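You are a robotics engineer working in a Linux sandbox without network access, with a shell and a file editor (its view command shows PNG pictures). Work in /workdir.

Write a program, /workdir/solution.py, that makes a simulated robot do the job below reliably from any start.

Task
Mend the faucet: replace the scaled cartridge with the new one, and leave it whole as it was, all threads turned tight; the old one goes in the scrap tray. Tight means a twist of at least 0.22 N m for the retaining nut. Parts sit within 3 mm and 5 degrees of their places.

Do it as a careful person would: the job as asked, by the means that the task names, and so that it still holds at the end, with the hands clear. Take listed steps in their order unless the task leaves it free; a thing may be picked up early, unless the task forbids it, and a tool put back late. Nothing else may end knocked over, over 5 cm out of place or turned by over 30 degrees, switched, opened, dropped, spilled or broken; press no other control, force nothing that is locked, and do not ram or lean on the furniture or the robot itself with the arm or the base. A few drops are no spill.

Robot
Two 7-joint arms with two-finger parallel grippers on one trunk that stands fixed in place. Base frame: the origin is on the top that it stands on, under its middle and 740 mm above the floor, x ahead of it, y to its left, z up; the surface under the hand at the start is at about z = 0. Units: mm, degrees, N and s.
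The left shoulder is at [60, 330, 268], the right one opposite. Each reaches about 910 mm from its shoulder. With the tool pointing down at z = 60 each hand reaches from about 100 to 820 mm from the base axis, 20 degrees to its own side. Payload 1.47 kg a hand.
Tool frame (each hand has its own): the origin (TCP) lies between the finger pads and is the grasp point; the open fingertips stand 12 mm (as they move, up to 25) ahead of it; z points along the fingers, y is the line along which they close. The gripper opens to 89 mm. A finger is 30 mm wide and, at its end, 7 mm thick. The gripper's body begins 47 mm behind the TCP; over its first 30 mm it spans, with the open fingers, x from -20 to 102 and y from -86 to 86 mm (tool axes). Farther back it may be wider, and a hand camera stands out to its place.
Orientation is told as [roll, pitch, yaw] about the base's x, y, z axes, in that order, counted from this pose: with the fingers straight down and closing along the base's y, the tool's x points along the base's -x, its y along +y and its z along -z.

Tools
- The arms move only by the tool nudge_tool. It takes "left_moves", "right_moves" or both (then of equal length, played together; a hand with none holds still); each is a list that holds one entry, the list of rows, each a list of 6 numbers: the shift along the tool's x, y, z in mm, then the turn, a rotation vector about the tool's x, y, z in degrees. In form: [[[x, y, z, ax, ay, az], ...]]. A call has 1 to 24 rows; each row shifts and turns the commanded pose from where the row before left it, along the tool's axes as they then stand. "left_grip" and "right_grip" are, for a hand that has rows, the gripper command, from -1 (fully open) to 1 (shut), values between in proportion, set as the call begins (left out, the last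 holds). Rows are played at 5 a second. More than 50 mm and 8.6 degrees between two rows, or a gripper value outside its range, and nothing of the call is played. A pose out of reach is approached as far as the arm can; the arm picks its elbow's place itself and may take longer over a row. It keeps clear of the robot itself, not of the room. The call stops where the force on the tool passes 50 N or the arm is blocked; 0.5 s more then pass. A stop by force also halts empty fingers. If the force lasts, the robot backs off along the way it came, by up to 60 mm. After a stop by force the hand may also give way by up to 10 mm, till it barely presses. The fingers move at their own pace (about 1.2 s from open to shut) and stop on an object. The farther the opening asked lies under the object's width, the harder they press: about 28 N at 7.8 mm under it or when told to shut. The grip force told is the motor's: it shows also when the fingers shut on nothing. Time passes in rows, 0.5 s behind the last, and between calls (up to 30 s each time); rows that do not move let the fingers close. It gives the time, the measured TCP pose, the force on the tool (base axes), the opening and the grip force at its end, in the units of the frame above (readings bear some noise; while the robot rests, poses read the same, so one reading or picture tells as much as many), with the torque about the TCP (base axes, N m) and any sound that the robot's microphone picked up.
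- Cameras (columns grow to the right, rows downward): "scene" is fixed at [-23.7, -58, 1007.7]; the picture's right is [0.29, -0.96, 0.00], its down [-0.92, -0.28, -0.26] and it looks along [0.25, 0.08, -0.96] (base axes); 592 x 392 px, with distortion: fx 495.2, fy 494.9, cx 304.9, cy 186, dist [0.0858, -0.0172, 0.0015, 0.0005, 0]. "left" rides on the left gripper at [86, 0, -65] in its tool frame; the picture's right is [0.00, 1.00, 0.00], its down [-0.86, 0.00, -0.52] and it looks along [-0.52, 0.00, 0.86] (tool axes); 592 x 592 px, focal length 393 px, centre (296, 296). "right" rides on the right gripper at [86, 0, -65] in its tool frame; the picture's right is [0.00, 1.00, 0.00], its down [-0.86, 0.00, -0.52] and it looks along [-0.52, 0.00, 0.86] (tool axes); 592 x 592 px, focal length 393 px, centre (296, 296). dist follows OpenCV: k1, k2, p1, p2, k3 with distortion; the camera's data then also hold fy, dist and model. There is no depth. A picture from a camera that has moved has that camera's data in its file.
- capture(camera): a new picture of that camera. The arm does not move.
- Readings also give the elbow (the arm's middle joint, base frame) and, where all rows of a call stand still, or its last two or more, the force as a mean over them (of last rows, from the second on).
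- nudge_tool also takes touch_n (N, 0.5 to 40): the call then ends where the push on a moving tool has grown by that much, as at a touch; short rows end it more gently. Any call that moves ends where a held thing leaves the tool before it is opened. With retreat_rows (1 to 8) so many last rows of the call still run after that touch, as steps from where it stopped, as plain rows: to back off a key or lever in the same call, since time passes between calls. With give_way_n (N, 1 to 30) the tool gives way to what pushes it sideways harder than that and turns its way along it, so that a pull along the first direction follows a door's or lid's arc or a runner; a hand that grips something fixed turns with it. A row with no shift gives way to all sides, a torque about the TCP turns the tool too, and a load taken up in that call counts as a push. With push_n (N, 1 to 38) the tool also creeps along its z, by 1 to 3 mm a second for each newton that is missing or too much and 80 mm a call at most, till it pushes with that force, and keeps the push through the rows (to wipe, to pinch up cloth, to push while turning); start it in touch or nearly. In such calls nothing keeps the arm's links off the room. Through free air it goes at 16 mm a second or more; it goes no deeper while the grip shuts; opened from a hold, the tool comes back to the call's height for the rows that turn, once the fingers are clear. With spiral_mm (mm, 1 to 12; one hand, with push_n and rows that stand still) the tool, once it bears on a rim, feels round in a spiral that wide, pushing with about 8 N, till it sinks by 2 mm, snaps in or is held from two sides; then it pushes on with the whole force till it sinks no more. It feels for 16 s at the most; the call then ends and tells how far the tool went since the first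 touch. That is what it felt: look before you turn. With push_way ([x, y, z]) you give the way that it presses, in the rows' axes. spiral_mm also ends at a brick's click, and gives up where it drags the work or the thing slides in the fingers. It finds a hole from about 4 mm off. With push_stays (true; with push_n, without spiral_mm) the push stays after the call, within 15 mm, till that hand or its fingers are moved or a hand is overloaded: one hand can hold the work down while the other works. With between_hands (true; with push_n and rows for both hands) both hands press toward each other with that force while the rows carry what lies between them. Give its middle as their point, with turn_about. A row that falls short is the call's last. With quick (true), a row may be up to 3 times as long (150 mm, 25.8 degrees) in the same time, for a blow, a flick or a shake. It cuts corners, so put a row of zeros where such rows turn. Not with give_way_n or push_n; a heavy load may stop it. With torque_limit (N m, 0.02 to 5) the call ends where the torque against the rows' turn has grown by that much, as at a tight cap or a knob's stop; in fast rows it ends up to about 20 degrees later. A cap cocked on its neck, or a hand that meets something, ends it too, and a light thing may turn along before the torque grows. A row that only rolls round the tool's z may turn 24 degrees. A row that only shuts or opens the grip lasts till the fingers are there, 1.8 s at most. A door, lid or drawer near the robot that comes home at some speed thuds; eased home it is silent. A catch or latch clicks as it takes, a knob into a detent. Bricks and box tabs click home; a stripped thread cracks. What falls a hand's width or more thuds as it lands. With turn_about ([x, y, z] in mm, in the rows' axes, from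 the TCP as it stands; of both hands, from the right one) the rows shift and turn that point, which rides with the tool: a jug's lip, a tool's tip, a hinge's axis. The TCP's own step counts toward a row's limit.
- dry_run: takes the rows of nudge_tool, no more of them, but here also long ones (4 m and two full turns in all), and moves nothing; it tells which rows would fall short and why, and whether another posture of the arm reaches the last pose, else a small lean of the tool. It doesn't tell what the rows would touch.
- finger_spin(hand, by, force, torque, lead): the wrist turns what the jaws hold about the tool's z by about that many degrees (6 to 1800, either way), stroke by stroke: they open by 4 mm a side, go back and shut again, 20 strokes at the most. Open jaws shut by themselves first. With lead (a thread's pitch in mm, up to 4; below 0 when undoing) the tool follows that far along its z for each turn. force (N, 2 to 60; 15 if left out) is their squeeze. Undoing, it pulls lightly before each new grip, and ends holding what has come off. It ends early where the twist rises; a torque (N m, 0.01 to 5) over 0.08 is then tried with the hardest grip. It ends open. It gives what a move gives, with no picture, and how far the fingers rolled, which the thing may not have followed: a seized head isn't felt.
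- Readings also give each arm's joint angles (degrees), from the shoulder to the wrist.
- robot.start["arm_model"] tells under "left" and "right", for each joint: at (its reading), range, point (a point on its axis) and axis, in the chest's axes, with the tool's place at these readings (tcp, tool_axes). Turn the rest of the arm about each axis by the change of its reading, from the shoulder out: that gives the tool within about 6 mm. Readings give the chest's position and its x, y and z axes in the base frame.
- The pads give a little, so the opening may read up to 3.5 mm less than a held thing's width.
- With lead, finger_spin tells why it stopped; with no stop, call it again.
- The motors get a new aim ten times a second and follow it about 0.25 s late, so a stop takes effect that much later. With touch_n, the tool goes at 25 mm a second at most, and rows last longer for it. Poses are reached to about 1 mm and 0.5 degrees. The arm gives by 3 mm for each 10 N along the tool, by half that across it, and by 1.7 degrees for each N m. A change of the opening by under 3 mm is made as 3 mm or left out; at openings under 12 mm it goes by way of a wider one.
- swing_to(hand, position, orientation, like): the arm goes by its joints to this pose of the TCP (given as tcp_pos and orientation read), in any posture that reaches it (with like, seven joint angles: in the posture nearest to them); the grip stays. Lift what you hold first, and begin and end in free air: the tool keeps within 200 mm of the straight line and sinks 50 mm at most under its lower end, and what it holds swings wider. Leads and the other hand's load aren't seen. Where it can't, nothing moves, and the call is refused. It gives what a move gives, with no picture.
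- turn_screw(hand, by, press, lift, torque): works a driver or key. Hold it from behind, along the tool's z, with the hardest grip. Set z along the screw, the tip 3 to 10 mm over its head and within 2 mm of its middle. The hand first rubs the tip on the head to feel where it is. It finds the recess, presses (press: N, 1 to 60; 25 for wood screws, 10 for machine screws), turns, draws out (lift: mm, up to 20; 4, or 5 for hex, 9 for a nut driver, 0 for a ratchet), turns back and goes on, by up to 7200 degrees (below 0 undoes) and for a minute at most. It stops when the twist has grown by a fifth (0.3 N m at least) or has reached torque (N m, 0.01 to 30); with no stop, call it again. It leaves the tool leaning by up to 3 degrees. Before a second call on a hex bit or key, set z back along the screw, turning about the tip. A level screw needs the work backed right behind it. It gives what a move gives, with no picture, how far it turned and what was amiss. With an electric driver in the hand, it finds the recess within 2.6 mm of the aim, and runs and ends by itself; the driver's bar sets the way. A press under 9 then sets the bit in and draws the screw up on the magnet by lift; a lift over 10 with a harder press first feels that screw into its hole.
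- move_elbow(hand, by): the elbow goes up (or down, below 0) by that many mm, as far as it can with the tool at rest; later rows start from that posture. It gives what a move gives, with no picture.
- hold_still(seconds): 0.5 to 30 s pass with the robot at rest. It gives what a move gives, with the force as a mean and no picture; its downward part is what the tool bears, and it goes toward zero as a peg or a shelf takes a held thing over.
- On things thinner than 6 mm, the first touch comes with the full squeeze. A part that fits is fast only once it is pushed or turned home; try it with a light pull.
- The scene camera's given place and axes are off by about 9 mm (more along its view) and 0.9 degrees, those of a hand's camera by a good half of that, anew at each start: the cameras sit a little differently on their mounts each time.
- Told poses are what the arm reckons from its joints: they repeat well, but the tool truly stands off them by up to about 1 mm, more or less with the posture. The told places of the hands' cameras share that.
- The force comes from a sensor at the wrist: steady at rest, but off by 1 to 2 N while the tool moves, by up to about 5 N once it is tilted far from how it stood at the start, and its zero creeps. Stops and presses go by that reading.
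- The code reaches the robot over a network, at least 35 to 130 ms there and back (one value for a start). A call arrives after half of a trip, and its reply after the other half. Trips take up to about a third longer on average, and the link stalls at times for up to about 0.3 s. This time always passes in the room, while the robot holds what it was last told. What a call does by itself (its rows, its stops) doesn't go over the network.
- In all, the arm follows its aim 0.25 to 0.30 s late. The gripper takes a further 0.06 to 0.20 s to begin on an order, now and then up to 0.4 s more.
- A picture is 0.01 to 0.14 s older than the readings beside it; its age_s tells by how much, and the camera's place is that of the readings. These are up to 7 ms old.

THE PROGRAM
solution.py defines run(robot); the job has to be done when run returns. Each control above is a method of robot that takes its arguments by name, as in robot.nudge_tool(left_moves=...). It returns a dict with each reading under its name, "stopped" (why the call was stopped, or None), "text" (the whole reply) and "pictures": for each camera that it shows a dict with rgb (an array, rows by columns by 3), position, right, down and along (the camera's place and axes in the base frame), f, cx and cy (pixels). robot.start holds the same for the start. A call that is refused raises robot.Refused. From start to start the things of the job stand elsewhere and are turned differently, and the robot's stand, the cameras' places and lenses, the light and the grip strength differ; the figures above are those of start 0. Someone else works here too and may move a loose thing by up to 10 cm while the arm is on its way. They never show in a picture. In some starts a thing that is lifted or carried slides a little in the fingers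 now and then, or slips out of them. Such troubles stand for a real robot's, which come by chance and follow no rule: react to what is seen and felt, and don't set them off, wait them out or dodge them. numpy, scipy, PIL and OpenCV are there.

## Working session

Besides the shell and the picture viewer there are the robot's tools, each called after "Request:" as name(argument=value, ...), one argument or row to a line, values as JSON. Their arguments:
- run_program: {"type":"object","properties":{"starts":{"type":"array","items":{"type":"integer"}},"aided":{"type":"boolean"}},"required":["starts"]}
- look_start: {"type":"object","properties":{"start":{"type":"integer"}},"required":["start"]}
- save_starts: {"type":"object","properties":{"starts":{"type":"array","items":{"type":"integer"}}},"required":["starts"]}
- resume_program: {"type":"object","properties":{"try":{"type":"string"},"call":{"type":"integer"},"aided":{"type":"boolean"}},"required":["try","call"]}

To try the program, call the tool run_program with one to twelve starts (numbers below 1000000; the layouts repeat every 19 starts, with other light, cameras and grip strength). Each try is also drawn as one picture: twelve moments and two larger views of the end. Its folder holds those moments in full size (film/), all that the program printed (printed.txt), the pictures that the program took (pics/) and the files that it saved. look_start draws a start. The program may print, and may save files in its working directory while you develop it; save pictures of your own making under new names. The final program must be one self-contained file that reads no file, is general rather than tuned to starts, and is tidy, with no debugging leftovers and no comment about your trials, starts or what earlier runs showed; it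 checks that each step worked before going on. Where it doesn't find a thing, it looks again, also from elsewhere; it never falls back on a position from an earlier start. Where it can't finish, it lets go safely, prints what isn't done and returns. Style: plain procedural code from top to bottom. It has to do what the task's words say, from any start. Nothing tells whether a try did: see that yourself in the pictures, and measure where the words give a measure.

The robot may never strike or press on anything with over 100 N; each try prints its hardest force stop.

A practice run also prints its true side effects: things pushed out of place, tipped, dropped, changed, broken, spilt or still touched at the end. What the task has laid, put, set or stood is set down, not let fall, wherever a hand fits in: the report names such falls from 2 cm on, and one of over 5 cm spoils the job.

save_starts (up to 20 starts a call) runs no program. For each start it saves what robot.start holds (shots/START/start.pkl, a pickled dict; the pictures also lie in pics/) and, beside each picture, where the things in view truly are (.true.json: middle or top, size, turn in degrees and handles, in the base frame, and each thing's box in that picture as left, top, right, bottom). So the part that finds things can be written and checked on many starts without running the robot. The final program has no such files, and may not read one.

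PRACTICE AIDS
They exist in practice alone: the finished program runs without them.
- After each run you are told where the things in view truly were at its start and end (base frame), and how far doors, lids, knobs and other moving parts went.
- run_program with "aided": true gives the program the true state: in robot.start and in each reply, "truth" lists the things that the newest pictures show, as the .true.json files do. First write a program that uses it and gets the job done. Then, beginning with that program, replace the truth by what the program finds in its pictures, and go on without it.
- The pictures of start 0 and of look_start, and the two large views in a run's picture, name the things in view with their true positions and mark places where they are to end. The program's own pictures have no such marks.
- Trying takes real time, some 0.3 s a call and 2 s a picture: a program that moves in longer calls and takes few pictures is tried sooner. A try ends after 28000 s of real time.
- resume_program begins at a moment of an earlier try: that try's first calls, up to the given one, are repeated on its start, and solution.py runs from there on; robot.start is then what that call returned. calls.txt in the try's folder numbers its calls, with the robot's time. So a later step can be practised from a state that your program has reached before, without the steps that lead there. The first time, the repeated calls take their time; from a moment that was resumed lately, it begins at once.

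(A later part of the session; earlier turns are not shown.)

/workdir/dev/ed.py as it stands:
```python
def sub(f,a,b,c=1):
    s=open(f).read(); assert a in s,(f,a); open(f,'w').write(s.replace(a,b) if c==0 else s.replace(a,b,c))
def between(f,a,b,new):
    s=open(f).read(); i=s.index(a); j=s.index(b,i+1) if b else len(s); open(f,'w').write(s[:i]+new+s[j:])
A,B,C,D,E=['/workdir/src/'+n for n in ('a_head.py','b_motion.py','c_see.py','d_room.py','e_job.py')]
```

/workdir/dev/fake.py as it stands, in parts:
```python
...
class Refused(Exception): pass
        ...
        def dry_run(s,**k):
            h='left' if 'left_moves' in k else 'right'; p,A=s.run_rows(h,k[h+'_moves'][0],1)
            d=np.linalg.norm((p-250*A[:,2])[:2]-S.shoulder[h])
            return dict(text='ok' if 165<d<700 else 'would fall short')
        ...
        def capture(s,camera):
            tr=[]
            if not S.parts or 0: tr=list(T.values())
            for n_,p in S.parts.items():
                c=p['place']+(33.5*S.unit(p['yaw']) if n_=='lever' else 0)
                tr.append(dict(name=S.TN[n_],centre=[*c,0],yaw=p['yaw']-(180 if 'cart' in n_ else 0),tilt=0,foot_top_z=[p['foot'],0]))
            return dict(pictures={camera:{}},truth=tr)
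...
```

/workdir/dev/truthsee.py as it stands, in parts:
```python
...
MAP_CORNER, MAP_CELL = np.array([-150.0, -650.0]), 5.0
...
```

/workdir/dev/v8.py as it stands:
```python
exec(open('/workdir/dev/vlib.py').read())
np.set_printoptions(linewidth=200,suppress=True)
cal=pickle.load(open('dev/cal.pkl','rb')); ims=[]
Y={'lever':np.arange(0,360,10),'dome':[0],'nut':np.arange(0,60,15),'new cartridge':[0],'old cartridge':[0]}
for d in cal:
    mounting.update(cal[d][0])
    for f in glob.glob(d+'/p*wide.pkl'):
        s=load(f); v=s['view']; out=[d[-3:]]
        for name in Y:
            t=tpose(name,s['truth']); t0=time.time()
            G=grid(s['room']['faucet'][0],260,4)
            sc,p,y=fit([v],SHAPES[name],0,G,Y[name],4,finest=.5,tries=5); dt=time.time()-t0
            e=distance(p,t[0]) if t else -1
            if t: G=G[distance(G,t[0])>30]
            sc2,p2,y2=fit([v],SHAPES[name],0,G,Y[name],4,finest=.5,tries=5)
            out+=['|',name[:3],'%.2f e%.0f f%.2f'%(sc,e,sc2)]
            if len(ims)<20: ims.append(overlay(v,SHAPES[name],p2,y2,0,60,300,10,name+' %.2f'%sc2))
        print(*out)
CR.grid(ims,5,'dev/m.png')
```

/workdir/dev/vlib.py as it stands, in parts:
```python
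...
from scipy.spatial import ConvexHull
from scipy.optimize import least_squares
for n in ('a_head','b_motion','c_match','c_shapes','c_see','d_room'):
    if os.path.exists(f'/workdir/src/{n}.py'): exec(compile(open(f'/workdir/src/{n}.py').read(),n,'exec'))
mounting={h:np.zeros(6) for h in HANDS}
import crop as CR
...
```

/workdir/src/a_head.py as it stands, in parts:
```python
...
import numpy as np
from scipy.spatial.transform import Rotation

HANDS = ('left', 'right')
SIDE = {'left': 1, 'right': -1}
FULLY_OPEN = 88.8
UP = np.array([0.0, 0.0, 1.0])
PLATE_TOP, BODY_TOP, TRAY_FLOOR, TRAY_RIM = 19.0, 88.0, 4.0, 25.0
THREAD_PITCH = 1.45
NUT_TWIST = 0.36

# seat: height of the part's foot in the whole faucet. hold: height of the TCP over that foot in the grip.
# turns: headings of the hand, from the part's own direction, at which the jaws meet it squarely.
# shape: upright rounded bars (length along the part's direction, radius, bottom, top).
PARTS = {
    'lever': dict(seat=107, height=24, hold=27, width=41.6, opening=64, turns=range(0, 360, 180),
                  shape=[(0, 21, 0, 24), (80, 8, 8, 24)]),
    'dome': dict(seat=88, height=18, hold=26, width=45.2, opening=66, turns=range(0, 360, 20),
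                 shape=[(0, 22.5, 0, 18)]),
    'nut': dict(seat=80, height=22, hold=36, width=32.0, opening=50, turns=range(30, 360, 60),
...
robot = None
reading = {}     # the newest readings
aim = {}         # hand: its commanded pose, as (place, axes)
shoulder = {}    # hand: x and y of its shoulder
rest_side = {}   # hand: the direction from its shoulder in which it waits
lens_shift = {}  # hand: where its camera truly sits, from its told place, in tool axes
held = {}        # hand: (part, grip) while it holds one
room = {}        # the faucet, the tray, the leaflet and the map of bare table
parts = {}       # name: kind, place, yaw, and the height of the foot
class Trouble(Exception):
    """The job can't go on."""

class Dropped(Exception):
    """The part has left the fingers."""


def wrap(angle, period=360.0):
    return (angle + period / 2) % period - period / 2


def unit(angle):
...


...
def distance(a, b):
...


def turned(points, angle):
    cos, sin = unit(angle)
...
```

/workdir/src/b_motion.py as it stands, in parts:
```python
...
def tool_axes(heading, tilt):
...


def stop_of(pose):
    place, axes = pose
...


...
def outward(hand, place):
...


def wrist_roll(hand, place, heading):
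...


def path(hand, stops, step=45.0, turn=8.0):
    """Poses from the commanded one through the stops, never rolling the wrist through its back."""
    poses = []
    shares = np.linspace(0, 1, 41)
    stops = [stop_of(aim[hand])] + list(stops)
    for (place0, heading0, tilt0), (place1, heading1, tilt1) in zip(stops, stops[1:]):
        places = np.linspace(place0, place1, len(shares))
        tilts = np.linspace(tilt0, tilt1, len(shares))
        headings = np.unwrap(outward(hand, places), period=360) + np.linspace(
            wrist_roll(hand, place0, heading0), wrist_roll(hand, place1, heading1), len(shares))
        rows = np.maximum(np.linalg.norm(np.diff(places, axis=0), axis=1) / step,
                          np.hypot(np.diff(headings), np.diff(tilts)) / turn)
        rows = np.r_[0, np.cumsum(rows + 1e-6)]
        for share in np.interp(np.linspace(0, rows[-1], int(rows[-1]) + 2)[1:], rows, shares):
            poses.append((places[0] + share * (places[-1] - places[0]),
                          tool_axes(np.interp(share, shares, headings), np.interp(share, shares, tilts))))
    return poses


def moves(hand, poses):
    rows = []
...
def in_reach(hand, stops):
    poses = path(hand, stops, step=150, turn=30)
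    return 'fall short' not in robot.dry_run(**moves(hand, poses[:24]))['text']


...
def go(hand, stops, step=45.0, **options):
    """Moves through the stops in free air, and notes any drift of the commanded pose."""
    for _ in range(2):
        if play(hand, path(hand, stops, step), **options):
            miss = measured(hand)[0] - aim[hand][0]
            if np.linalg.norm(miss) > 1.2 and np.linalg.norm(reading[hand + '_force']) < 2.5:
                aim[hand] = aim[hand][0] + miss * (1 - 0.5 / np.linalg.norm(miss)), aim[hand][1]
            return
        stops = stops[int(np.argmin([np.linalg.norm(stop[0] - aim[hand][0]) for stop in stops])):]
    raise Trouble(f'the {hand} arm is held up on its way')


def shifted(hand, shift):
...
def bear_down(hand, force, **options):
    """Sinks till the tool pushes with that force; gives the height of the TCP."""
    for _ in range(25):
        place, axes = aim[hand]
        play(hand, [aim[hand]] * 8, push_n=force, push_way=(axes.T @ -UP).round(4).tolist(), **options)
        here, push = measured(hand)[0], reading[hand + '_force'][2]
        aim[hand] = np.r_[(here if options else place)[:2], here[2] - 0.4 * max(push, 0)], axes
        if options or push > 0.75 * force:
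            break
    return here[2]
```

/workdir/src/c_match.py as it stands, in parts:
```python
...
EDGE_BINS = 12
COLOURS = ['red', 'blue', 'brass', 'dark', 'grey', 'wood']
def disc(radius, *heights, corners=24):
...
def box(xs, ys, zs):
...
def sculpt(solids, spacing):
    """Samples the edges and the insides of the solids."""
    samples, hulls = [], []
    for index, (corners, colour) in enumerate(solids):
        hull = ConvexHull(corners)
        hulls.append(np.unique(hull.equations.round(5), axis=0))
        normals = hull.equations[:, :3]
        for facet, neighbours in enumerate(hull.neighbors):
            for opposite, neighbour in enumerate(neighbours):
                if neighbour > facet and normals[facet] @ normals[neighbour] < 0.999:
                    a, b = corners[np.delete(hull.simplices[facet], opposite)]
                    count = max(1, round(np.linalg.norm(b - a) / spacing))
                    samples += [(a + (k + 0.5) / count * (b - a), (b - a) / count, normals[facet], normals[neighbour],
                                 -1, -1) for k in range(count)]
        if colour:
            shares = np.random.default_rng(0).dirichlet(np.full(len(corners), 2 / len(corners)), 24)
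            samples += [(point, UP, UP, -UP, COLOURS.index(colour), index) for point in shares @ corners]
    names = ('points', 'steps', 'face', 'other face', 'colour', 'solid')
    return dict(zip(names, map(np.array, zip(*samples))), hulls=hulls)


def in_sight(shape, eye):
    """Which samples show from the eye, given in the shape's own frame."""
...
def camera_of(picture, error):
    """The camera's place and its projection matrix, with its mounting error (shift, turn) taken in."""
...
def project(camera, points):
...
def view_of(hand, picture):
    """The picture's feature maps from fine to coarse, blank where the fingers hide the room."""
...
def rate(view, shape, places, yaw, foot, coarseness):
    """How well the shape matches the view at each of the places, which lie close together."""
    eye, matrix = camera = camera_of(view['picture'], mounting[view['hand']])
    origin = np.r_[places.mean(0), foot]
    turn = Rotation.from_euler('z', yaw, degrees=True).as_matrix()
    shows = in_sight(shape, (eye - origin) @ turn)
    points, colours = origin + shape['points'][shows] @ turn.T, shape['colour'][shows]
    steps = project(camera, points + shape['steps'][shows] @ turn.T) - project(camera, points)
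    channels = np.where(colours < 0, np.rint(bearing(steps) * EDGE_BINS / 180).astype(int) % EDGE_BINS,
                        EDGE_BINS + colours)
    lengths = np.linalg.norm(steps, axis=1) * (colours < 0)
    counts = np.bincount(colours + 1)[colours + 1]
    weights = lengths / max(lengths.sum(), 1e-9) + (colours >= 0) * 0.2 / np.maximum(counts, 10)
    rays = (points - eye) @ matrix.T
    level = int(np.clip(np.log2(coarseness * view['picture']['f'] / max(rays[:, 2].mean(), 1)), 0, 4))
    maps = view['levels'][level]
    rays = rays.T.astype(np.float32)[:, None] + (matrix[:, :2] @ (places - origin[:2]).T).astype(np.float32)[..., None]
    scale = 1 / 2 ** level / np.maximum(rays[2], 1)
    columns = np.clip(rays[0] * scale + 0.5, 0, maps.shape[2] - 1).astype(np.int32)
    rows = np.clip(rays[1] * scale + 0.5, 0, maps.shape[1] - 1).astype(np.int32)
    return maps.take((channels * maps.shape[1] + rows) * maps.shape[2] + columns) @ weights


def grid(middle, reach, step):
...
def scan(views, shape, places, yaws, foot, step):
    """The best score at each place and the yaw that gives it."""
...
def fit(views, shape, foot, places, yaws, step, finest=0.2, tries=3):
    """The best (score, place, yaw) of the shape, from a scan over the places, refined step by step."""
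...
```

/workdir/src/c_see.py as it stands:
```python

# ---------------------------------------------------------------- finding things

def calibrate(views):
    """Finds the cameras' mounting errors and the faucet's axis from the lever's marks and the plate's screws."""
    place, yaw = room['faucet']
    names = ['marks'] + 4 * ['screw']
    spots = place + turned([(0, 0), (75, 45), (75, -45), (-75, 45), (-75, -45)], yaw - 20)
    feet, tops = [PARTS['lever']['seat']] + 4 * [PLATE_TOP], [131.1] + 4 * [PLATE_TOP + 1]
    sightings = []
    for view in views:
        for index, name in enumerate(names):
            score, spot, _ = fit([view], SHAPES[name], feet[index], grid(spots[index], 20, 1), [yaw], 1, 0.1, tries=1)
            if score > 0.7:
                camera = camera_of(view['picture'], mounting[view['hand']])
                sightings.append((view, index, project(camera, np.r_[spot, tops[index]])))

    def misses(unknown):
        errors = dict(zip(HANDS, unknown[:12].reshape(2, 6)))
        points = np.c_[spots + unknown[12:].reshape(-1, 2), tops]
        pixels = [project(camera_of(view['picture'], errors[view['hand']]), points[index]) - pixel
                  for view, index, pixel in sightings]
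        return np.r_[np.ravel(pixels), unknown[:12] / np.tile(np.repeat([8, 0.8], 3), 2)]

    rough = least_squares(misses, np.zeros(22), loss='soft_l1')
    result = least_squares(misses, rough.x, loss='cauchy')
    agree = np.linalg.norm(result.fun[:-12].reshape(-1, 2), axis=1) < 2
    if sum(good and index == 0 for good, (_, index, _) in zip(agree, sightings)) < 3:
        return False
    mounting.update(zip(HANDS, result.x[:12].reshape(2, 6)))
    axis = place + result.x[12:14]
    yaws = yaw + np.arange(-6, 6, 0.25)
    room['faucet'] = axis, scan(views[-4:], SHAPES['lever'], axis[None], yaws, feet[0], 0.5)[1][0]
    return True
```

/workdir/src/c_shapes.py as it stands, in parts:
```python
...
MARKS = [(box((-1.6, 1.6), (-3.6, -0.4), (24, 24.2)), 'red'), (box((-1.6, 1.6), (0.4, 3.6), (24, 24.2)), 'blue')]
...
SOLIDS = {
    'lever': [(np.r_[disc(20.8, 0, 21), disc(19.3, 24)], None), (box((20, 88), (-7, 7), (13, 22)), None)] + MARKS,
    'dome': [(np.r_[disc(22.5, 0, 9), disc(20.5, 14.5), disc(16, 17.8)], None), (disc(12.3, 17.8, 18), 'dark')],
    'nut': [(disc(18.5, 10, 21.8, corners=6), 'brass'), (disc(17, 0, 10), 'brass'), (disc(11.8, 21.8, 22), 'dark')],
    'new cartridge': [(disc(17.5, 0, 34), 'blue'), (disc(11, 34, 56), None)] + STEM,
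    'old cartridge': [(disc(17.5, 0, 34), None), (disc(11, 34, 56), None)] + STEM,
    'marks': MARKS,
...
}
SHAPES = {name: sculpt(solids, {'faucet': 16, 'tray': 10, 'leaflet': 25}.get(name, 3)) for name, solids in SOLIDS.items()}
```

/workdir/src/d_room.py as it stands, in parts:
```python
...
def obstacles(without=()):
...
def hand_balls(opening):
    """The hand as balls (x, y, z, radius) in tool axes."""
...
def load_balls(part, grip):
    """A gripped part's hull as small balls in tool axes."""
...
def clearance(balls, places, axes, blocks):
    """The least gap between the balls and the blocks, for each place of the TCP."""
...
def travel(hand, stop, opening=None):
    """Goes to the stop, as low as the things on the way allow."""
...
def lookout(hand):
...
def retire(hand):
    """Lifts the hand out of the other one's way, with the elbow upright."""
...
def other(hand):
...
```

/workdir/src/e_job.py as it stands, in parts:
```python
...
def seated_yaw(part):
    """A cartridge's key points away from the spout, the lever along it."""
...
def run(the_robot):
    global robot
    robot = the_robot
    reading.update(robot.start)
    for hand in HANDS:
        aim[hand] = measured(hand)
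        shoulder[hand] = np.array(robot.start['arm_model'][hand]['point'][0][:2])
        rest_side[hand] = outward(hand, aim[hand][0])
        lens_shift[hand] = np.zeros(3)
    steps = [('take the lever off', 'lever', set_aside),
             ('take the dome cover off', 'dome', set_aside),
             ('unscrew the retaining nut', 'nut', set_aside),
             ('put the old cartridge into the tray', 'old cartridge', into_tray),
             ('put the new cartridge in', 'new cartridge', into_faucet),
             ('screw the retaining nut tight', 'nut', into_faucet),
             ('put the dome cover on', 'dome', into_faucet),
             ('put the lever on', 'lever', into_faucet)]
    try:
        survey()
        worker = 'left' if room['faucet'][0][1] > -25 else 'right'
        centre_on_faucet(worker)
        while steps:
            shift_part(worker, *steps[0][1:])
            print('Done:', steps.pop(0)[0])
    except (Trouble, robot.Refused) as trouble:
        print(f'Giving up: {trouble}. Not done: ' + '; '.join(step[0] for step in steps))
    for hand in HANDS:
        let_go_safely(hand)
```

```bash
cd /workdir; python3 - <<'E'
import sys; sys.path.insert(0,'dev')
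from ed import *
M='src/c_match.py'; SH='src/c_shapes.py'
sub(A,"from scipy.spatial.transform import Rotation","from scipy.optimize import least_squares\nfrom scipy.spatial import ConvexHull\nfrom scipy.spatial.transform import Rotation")
sub(A,"lens_shift = {}  # hand: where its camera truly sits, from its told place, in tool axes","mounting = {}    # hand: the shift and the turn of its camera from where it is told to sit")
sub(A,"NUT_TWIST = 0.36\n","NUT_TWIST = 0.36\nLOOK_FROM = 50.0\nMAP_CORNER, MAP_CELL, MAP_SIZE = np.array([-150.0, -650.0]), 5.0, (170, 260)\n")
sub(A,'''class Dropped(Exception):''','''class Stuck(Trouble):
    """An arm does not get along its way."""


class Dropped(Exception):''')
sub(E,"lens_shift[hand] = np.zeros(3)","mounting[hand] = np.zeros(6)")
# matcher: leave out solids that are too small for the step
sub(M,"        normals = hull.equations[:, :3]\n","        normals, size = hull.equations[:, :3], np.median(np.ptp(corners, axis=0))\n")
sub(M,"-1, -1) for k in range(count)]","-1, -1, size) for k in range(count)]")
sub(M,"COLOURS.index(colour), index) for","COLOURS.index(colour), index, size) for")
sub(M,"'colour', 'solid')","'colour', 'solid', 'size')")
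sub(M,"    shows = in_sight(shape, (eye - origin) @ turn)\n","    shows = in_sight(shape, (eye - origin) @ turn) & (shape['size'] > coarseness)\n")
sub(SH,"[(np.r_[disc(20.8, 0, 21), disc(19.3, 24)], None), (box((20, 88), (-7, 7), (13, 22)), None)] + MARKS","[(disc(20.8, 0, 21), None), (np.r_[disc(20.8, 21), disc(19.3, 24)], 'grey'),\n              (box((20, 88), (-7, 7), (13, 22)), None)] + MARKS")
sub(SH,"[(np.r_[disc(22.5, 0, 9), disc(20.5, 14.5), disc(16, 17.8)], None), (disc(12.3, 17.8, 18), 'dark')]","[(disc(22.5, 0, 9), None), (np.r_[disc(22.5, 9), disc(20.5, 14.5), disc(16, 17.8)], 'grey'),\n             (disc(12.3, 17.8, 18), 'dark')]")
sub(SH,"[(disc(17.5, 0, 34), 'blue'), (disc(11, 34, 56), None)]","[(disc(17.5, 0, 34), 'blue'), (disc(11, 34, 56), 'grey')]")
sub(SH,"[(disc(17.5, 0, 34), None), (disc(11, 34, 56), None)]","[(disc(17.5, 0, 34), 'brass'), (disc(11, 34, 56), 'brass')]")
sub('dev/vlib.py',"mounting={h:np.zeros(6) for h in HANDS}","mounting.update({h:np.zeros(6) for h in HANDS})")
sub('dev/v8.py',"            G=grid(s['room']['faucet'][0],260,4)\n","            G=grid(s['room']['faucet'][0],260,4); G=G[(distance(G,(0,0))>70)]\n            for o in Y:\n                if o!=name: G=G[distance(G,s['parts'][o]['place'])>30]\n")
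E
python3 dev/v6.py | cut -c1-200; python3 dev/v8.py; grep -h "   dry" runs/024*/log.txt | head -5
```

```text
114 True [0.8 0.1] -0.5 | lev 0.95 [0.1 0.5] 0 | dom 0.94 [-0.1 -0.3] 0 | nut 0.98 [0.4 0.7] 0 | new 0.66 [0.2 1.1] 38 | nut 0.61 [-0.4  0.5] 0
115 True [-0.7 -0.5] 0.25 | nut 0.73 [-0.2 -0.7] -1
116 True [-0.3 -0.8] 0.75 | lev 1.23 [-0.  -1.6] 0 | dom 0.94 [-0.5 -2.7] 0 | nut 1.00 [ 0.5 -0.2] 0 | new 0.93 [ 0.9 -0.9] 0 | nut 0.56 [-0.  -1.3] 0
117 True [-0.6 -0.3] 0.0 | lev 1.23 [-1.7  0.5] 0 | dom 0.88 [-0.7 -1.1] 0 | nut 0.91 [-1.2  0.3] 0 | new 0.72 [-0.7  0.5] 21 | nut 0.65 [-1.2 -0. ] 0
118 True [-1.2 -0.7] 0.25 | nut 0.57 [-1.6 -1. ] 5
121 True [ 0.7 -0.7] 0.25 | new 0.83 [0.2 0.5] 7 | nut 0.61 [-0.1 -0.8] 0
122 True [-0.6  0.2] 0.5 | nut 0.80 [-1.2  2.5] -6 | new 0.84 [-0.2  1.4] 5 | nut 0.69 [-0.8 -0.2] 1
124 True [ 0.3 -0.8] 0.0 | lev 1.21 [-0.5 -0.6] 0 | dom 0.93 [-1.  -1.2] 0 | nut 1.08 [-0.6 -0.4] 3 | new 0.87 [ 0.  -1.7] 3 | nut 0.70 [-0.1 -0.7] 1
125 True [0.7 0.3] 0.25 | lev 1.18 [-0.1  0.8] 0 | dom 0.84 [-0.3 -0.1] 0 | nut 1.03 [-0.   0.7] 0 | new 0.89 [ 1.1 -0.3] 1 | nut 0.52 [ 0.5 -0.4] 1
127 True [ 0.5 -0.9] 0.25 | lev 1.16 [-0.7 -0.3] 0 | dom 0.80 [-0.9 -0.1] 0 | nut 0.94 [-1.3 -0.5] 0 | new 0.82 [-0.9 -0.5] 6 | nut 0.51 [-0.8 -0.3] 0
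128 True [0.6 0.3] 0.0 | lev 1.21 [0.1 0.6] 0 | dom 1.02 [ 0.1 -0.3] 0 | nut 0.92 [ 0.2 -1.2] -2 | new 0.80 [-0.   0.7] 25 | nut 0.79 [0.7 0.5] 1
131 True [-0.4 -0.2] 0.0 | lev 1.25 [-1.1  0.1] 0 | dom 0.91 [-0.6  0.1] 0 | nut 0.83 [0.8 0.9] 1 | new 0.83 [-0.3 -0.2] 6 | nut 0.46 [-0.   0.1] 0
132 True [ 1.2 -1.4] -0.25 | lev 1.20 [0.7 0.7] 0 | dom 0.94 [1.7 0.3] 0 | nut 0.98 [ 1.5 -1.1] 2 | new 0.85 [1.5 1.4] 5 | nut 0.69 [1.6 0.2] 0
116 | lev 0.64 e0 f0.44 | dom 0.98 e1 f0.39 | nut 0.91 e1 f0.44 | new 0.69 e2 f0.22 | old 0.38 e227 f0.38
117 | lev 1.10 e2 f0.08 | dom 0.88 e0 f0.38 | nut 0.32 e142 f0.32 | new 0.53 e2 f0.16 | old 0.51 e251 f0.51
121 | lev 1.07 e2 f0.29 | dom 0.77 e2 f0.28 | nut 0.40 e508 f0.40 | new 0.76 e1 f0.23 | old 0.52 e2 f0.42
122 | lev 0.20 e361 f0.20 | dom 0.79 e4 f0.27 | nut 0.92 e3 f0.40 | new 0.81 e4 f0.22 | old 0.37 e205 f0.37
124 | lev 0.80 e1 f0.30 | dom 0.92 e1 f0.30 | nut 0.88 e1 f0.40 | new 0.24 e333 f0.24 | old 0.37 e290 f0.37
125 | lev 1.08 e0 f0.26 | dom 0.37 e235 f0.37 | nut 0.84 e1 f0.49 | new 0.90 e1 f0.23 | old 0.33 e277 f0.33
127 | lev 1.09 e1 f0.14 | dom 0.71 e1 f0.46 | nut 0.23 e103 f0.23 | new 0.83 e3 f0.20 | old 0.37 e230 f0.37
128 | lev 0.37 e307 f0.37 | dom 0.54 e2 f0.46 | nut 0.73 e1 f0.46 | new 0.20 e318 f0.20 | old 0.60 e259 f0.60
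131 | lev 1.04 e0 f0.19 | dom 0.88 e1 f0.36 | nut 0.36 e389 f0.36 | new 0.18 e222 f0.18 | old 0.46 e183 f0.46
132 | lev 0.86 e2 f0.32 | dom 1.12 e2 f0.39 | nut 0.89 e2 f0.43 | new 0.25 e422 f0.25 | old 0.41 e196 f0.41
123    dry left hand would fall short: row 2, 3, 4, 5 (row 2: the arm would meet the robot's body; short by 16.0 mm and 7.0 degrees; another posture of the arm r
124    dry left hand would fall short: row 4, 5, 6, 7, 8 (row 4: the arm would meet the robot's body; short by 17.0 mm and 15.0 degrees; another posture of the a
125    dry left hand would fall short: row 2, 3, 4 (row 2: the arm would meet the robot's body; short by 55.0 mm and 21.0 degrees; another posture of the arm rea
126    dry left hand would fall short: row 2, 3, 4 (row 2: the arm would meet the robot's body; short by 50.0 mm and 16.0 degrees; another posture of the arm rea
127    dry left hand would fall short: row 1, 2, 3 (row 1: the arm would meet the robot's body; short by 15.0 mm and 2.0 degrees; another posture of the arm reac
```

```bash
cd /workdir; python3 - <<'E'
import sys; sys.path.insert(0,'dev')
from ed import *
M='src/c_match.py'; SH='src/c_shapes.py'
sub(SH,"[(disc(22.5, 0, 9), None), (np.r_[disc(22.5, 9), disc(20.5, 14.5), disc(16, 17.8)], 'grey'),\n             (disc(12.3, 17.8, 18), 'dark')]","[(np.r_[disc(22.5, 0, 9), disc(20.5, 14.5), disc(16, 17.8)], 'grey'), (disc(12.3, 17.8, 18), 'dark')]")
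sub(SH,"[(disc(17.5, 0, 34), 'brass'), (disc(11, 34, 56), 'brass')]","[(disc(17.5, 0, 34), None), (disc(11, 34, 56), None)]")
s=open(C).read()
cal=s[s.index('def calibrate'):]
open(C,'w').write('''

# ---------------------------------------------------------------- finding things

def look(hand):
    return view_of(hand, robot.capture(camera=hand)['pictures'][hand])


def overview(spread):
    """Views straight down from high up, three by each hand."""
    views = []
    for hand in HANDS:
        retire(other(hand))
        place = lookout(hand) + (0, spread * SIDE[hand], 0)
        first = np.sign(wrist_roll(hand, *stop_of(aim[hand])[:2])) or 1
        if 'leaflet' not in room:
            go(hand, [shifted(hand, max(0, 400 - aim[hand][0][2]) * UP)])
        for roll in (90, 0, -90):
            travel(hand, (place, outward(hand, place) + first * roll, 31))
            views.append(look(hand))
    return views


def best_score(views, shape, place, yaw, foot):
    """The score in the view that shows the shape best."""
    return max(scan([view], shape, grid(place, 9, 1.5), [yaw], foot, 1.5)[0].max() for view in views)


def table(step):
    places = grid(np.array([300.0, 0.0]), 560, step)
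    return places[np.abs(places[:, 0] - 300) < 380]


def in_the_open(places):
    """Leaves out the places at the robot's feet and behind the leaflet's front."""
    middle, back = room['leaflet']
    depth, across = turned(places - middle, -back).T
    at_feet = np.min([distance(places, foot) for foot in [np.zeros(2), *shoulder.values()]], 0) < 65
    return places[~at_feet & ((depth < -8) | (np.abs(across) > 215 + 0.3 * depth))]


def map_bare_table(views):
    columns, rows = np.meshgrid(*map(np.arange, MAP_SIZE))
    points = np.dstack([MAP_CORNER + MAP_CELL * np.dstack([columns, rows]), 0 * rows])
    wood = np.max([cv2.remap(view['levels'][2][EDGE_BINS + COLOURS.index('wood')],
                             np.float32(project(camera_of(view['picture'], mounting[view['hand']]), points) / 4),
                             None, cv2.INTER_LINEAR) for view in views], 0)
    wood = cv2.medianBlur(np.uint8(wood > 0.2), 3)
    wood[(0, -1), :] = wood[:, (0, -1)] = 0
    room['bare'] = MAP_CELL * cv2.distanceTransform(wood, cv2.DIST_L2, 5)


def survey():
    """Finds the leaflet, the faucet, the tray and the new cartridge; gives the views."""
    wanted = [('leaflet', 25, range(-100, 101, 10)), ('faucet', 13, range(0, 360, 12)),
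              ('tray', 20, range(0, 180, 20)), ('new cartridge', 7, [0])]
    views = []
    for spread in (0, 160):
        views += overview(spread)
        while wanted:
            name, step, yaws = wanted[0]
            places = table(step) if name == 'leaflet' else in_the_open(table(step))
            _, place, yaw = fit(views, SHAPES[name], 0, places, yaws, step, finest=2)
            if best_score(views, SHAPES[name], place, yaw, 0) < 0.4:
                break
            room[wanted.pop(0)[0]] = place, yaw
        if not wanted:
            break
    else:
        raise Trouble(f'the {wanted[0][0]} is not to be seen')
    map_bare_table(views)
    place, yaw = room.pop('new cartridge')
    parts['new cartridge'] = dict(name='new cartridge', kind='cartridge', place=place, yaw=None, foot=0, fitted=False)
    return views


'''+cal+'''

def centre_on_faucet(hand, views):
    """Looks at the whole faucet from all round, and notes the parts in it."""
    for height in (184, 215):
        place = np.r_[room['faucet'][0], height]
        first = np.sign(wrist_roll(hand, *stop_of(aim[hand])[:2])) or 1
        for roll in (105, 35, -35, -105):
            travel(hand, (place, outward(hand, place) + first * roll, 0))
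            views.append(look(hand))
        if calibrate(views):
            return
    raise Trouble("the faucet's axis can not be made out")
''')
E
python3 dev/v6.py | cut -c1-200 | awk -F'|' '{print $1,$3}'; python3 dev/v8.py
```

```text
114 True [0.8 0.1] -0.5   dom 0.96 [-0.4 -0.3] 0 
115 True [-0.7 -0.5] 0.25  
116 True [-0.3 -0.8] 0.75   dom 1.00 [-0.3 -2. ] 0 
117 True [-0.6 -0.3] 0.0   dom 0.94 [-0.8 -1. ] 0 
118 True [-1.2 -0.7] 0.25  
121 True [ 0.7 -0.7] 0.25   nut 0.61 [-0.1 -0.8] 0
122 True [-0.6  0.2] 0.5   new 0.84 [-0.2  1.4] 5 
124 True [ 0.3 -0.8] 0.0   dom 0.96 [-1.  -1.2] 0 
125 True [0.7 0.3] 0.25   dom 0.94 [-0.3  0.4] 0 
127 True [ 0.5 -0.9] 0.25   dom 0.84 [-0.9 -0.6] 0 
128 True [0.6 0.3] 0.0   dom 1.00 [0.3 0.4] 0 
131 True [-0.4 -0.2] 0.0   dom 1.00 [-0.6 -0.1] 0 
132 True [ 1.2 -1.4] -0.25   dom 1.02 [1.7 0.5] 0 
116 | lev 0.64 e0 f0.44 | dom 1.01 e0 f0.40 | nut 0.91 e1 f0.44 | new 0.69 e2 f0.22 | old 0.30 e229 f0.30
117 | lev 1.10 e2 f0.08 | dom 0.92 e1 f0.31 | nut 0.32 e142 f0.32 | new 0.53 e2 f0.16 | old 0.49 e3 f0.34
121 | lev 1.07 e2 f0.29 | dom 0.76 e2 f0.27 | nut 0.40 e508 f0.40 | new 0.76 e1 f0.23 | old 0.62 e2 f0.29
122 | lev 0.20 e361 f0.20 | dom 0.77 e3 f0.33 | nut 0.92 e3 f0.40 | new 0.81 e4 f0.22 | old 0.51 e0 f0.28
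124 | lev 0.80 e1 f0.30 | dom 0.94 e2 f0.30 | nut 0.88 e1 f0.40 | new 0.24 e333 f0.24 | old 0.29 e294 f0.29
125 | lev 1.08 e0 f0.26 | dom 0.38 e235 f0.38 | nut 0.84 e1 f0.49 | new 0.90 e1 f0.23 | old 0.38 e1 f0.26
127 | lev 1.09 e1 f0.14 | dom 0.73 e1 f0.49 | nut 0.23 e103 f0.23 | new 0.83 e3 f0.20 | old 0.30 e228 f0.30
128 | lev 0.37 e307 f0.37 | dom 0.58 e1 f0.51 | nut 0.73 e1 f0.46 | new 0.20 e318 f0.20 | old 0.42 e259 f0.42
131 | lev 1.04 e0 f0.19 | dom 0.91 e1 f0.41 | nut 0.36 e389 f0.36 | new 0.18 e222 f0.18 | old 0.45 e1 f0.28
132 | lev 0.86 e2 f0.32 | dom 1.13 e1 f0.31 | nut 0.89 e2 f0.43 | new 0.25 e422 f0.25 | old 0.31 e196 f0.31
```

```bash
cd /workdir; python3 - <<'E'
import sys; sys.path.insert(0,'dev')
from ed import *
M='src/c_match.py'; SH='src/c_shapes.py'
sub(M,"+ columns) @ weights\n","+ columns) @ weights / max(weights.sum(), 1)\n")
sub(C,"if score > 0.7:","if score > 0.55:")
sub(C,"yaw, 0) < 0.4:","yaw, 0) < 0.3:")
sub(C,'''    place, yaw = room.pop('new cartridge')
    parts['new cartridge'] = dict(name='new cartridge', kind='cartridge', place=place, yaw=None, foot=0, fitted=False)
''','''    note_part('new cartridge', room.pop('new cartridge')[0], fitted=False)
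    for name in ('lever', 'dome', 'nut', 'old cartridge'):
        note_part(name, room['faucet'][0], fitted=True)
''')
sub(C,'''def survey():''','''def seated_yaw(kind):
    """A cartridge's key points away from the spout, the lever along it."""
    return room['faucet'][1] + (180 if kind == 'cartridge' else 0)


def note_part(name, place, fitted):
    kind = name.split()[-1]
    parts[name] = dict(name=name, kind=kind, place=place, yaw=seated_yaw(kind), foot=PARTS[kind]['seat'] * fitted,
                       tip=0, fitted=fitted, lost=not fitted)


def survey():''')
sub(C,'''        if calibrate(views):
            return
''','''        if calibrate(views):
            for part in parts.values():
                if part['fitted']:
                    note_part(part['name'], room['faucet'][0], fitted=True)
            return
''')
open(C,'a').write('''

def views_round(hand, place):
    """Up to three views of the place from different sides."""
    views, sides = [], []
    blocks = obstacles()
    for each in (hand, other(hand)):
        balls = np.r_[hand_balls(FULLY_OPEN), load_balls(*held[each])] if each in held else hand_balls(FULLY_OPEN)
        headings = sorted(range(0, 360, 15), key=lambda heading: abs(wrap(heading - stop_of(aim[each])[1])))
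        for tilt, heading in [(tilt, heading) for tilt in (0, 15, 31) for heading in headings]:
            axes = tool_axes(heading, tilt)
            stop = np.r_[place, 20] - axes @ MID_VIEW, heading, tilt
            if (len(views) < 3 and other(each) not in held and all(abs(wrap(heading - side)) > 85 for side in sides)
                    and clearance(balls, stop[0], axes, blocks) > 25 and abs(wrist_roll(each, *stop[:2])) < 130
                    and 220 < elbow_room(each, stop) < 700 and in_reach(each, [stop])):
                retire(other(each))
                travel(each, stop, None if each in held else FULLY_OPEN)
                views.append(look(each))
                sides.append(heading)
    return views


def ground(places):
    """The height of what bears a part at each of the places."""
    (faucet, faucet_yaw), (tray, tray_yaw) = room['faucet'], room['tray']
    on_plate = (np.abs(turned(places - faucet, 20 - faucet_yaw)) < (87, 57)).all(-1)
    in_tray = (np.abs(turned(places - tray, -tray_yaw)) < (62, 47)).all(-1)
    return np.where(on_plate, PLATE_TOP, np.where(in_tray, TRAY_FLOOR, 0))


def trial_yaws(kind, tip):
    if tip == 90 or kind == 'lever':
        return range(0, 360, 12)
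    return range(0, 60, 15) if kind == 'nut' else [0]


def find(views, part, places):
    """Notes where and how the part lies among the places. False where the views don't show it."""
    places = in_the_open(places)
    for each in parts.values():
        if each is not part:
            places = places[distance(places, each['place']) > 28]
    if not views or not len(places):
        return False
    feet = ground(places)
    fits = [(*fit(views, shape, foot, places[feet == foot], trial_yaws(part['kind'], tip), 5, finest=0.6), foot, tip)
            for tip, shape in POSES[part['name']].items() for foot in np.unique(feet)]
    _, place, yaw, foot, tip = max(fits, key=lambda result: result[0])
    if best_score(views, POSES[part['name']][tip], place, yaw, foot) < 0.33:
        return False
    part.update(place=place, foot=foot, tip=tip, fitted=False)
    if part['kind'] != 'dome' or tip == 90:
        part['yaw'] = yaw
    return True


def find_key(views, part):
    """Notes which way an upright cartridge's key points. False where the views don't show it."""
    score, yaw = max(np.ravel(scan([view], SHAPES['key'], part['place'][None], range(0, 360, 3), part['foot'], 1)).tolist()
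                     for view in views)
    if score > 0.44:
        part['yaw'] = yaw
    return score > 0.44


def search(hand, part):
    """Looks for a loose part round its last known place, then all over the table."""
    for attempt in range(3):
        views = views_round(hand, part['place'])
        if find(views, part, grid(part['place'], 200, 5)):
            if part['kind'] != 'cartridge' or part['tip'] or find_key(views, part):
                part['lost'] = False
                return
        elif attempt < 2:
            find(overview(160 * attempt), part, table(5))
    raise Trouble(f'the {part["name"]} is not to be found')


def sight(hand, part):
    """Makes the part's place and yaw exact from just above it. False where it is not there."""
    if part['fitted'] and part['kind'] != 'nut':
        return True
    views, shape = [look(hand)], POSES[part['name']][part['tip']]
    if part['fitted']:
        part['yaw'] += wrap(scan(views, shape, part['place'][None], range(60), part['foot'], 1)[1][0] - part['yaw'], 60)
        return True
    turns = part['kind'] != 'dome' or part['tip'] == 90
    yaws = part['yaw'] + (np.arange(-30, 31, 10) if turns else np.zeros(1))
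    score, place, yaw = fit(views, shape, part['foot'], grid(part['place'], 30, 2), yaws, 2, tries=1)
    if score < 0.33:
        return False
    moved, part['place'] = distance(place, part['place']) > 8, place
    if part['kind'] == 'cartridge' and not part['tip']:
        return find_key(views, part) or not moved
    part['yaw'] = yaw
    return True


def sight_tray(hand):
    for views in (lambda: [look(hand)], lambda: views_round(hand, room['tray'][0])):
        views = views()
        if views:
            _, place, yaw = fit(views, SHAPES['tray'], 0, grid(room['tray'][0], 130, 10), range(0, 180, 12), 10, 1)
            if best_score(views, SHAPES['tray'], place, yaw, 0) > 0.3:
                room['tray'] = place, yaw
                return
    raise Trouble('the tray is not to be found')
''')
between(SH,"SHAPES = {",None,'''SHAPES = {name: sculpt(solids, {'faucet': 16, 'tray': 10, 'leaflet': 25}.get(name, 3)) for name, solids in SOLIDS.items()}


def tipped(solids, tip):
    """The shape pitched over by that angle about its middle, resting on the table."""
    turn = Rotation.from_euler('y', tip, degrees=True)
    middle = max(corners[:, 2].max() for corners, _ in solids) / 2 * UP
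    solids = [(turn.apply(corners - middle), colour) for corners, colour in solids]
    lowest = min(corners[:, 2].min() for corners, _ in solids)
    return sculpt([(corners - lowest * UP, colour) for corners, colour in solids], 3)


POSES = {name: {tip: tipped(SOLIDS[name], tip) for tip in tips}
         for name, tips in [('lever', (0, 180)), ('dome', (0, 180)), ('nut', (0, 90, 180)),
                            ('new cartridge', (0, 90)), ('old cartridge', (0, 90))]}
''')
sub(SH,"(disc(17, 0, 10), 'brass'), (disc(11.8, 21.8, 22), 'dark')]","(disc(17, 0.2, 10), 'brass'),\n            (disc(11.8, 21.8, 22), 'dark'), (disc(11.5, 0, 0.2), 'dark')]")
sub(A,"LOOK_FROM = 50.0\n","LOOK_FROM = 50.0\nMID_VIEW = np.array([-68.0, 0.0, 190.0])  # a point in the middle of a hand camera's picture, in tool axes\n")

# ---- motion
sub(B,'''def path(hand''','''def elbow_room(hand, stop):
    """How far the wrist stands from the shoulder; the elbow is folded up at 175."""
    place, heading, tilt = stop
    return np.linalg.norm(place - 247 * tool_axes(heading, tilt)[:, 2] - np.r_[shoulder[hand], 268])


def path(hand''')
sub(B,'''    """Poses from the commanded one through the stops, never rolling the wrist through its back."""''','''    """Poses from the commanded one through the stops, round the shoulder, never rolling the wrist through its back."""''')
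sub(B,'''        tilts = np.linspace''','''        radii = distance(places, shoulder[hand])
        places[:, :2] += (min(radii[0], radii[-1], 250) - radii).clip(0)[:, None] * unit(outward(hand, places))
        tilts = np.linspace''')
sub(B,"""        for share in np.interp(np.linspace(0, rows[-1], int(rows[-1]) + 2)[1:], rows, shares):
            poses.append((places[0] + share * (places[-1] - places[0]),
                          tool_axes(np.interp(share, shares, headings), np.interp(share, shares, tilts))))
""","""        for row in np.linspace(0, rows[-1], int(rows[-1]) + 2)[1:]:
            *place, heading, tilt = (np.interp(row, rows, each) for each in (*places.T, headings, tilts))
            poses.append((np.array(place), tool_axes(heading, tilt)))
""")
sub(B,"""    poses = path(hand, stops, step=150, turn=30)
    return 'fall short' not in robot.dry_run(**moves(hand, poses[:24]))['text']
""","""    poses = path(hand, stops)
    poses = poses[::-1][::1 + len(poses) // 24][::-1]
    return 'fall short' not in robot.dry_run(**moves(hand, poses))['text']
""")
sub(B,"raise Trouble(f'the {hand} arm is held up on its way')","raise Stuck(f'the {hand} arm is held up on its way')")
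sub(B,"if options or push > 0.75 * force:","if options or push > 0.75 * force or 'out of reach' in reading['text']:")
E
grep -n "in_reach" src/*.py | wc -l
```

```text
5
```

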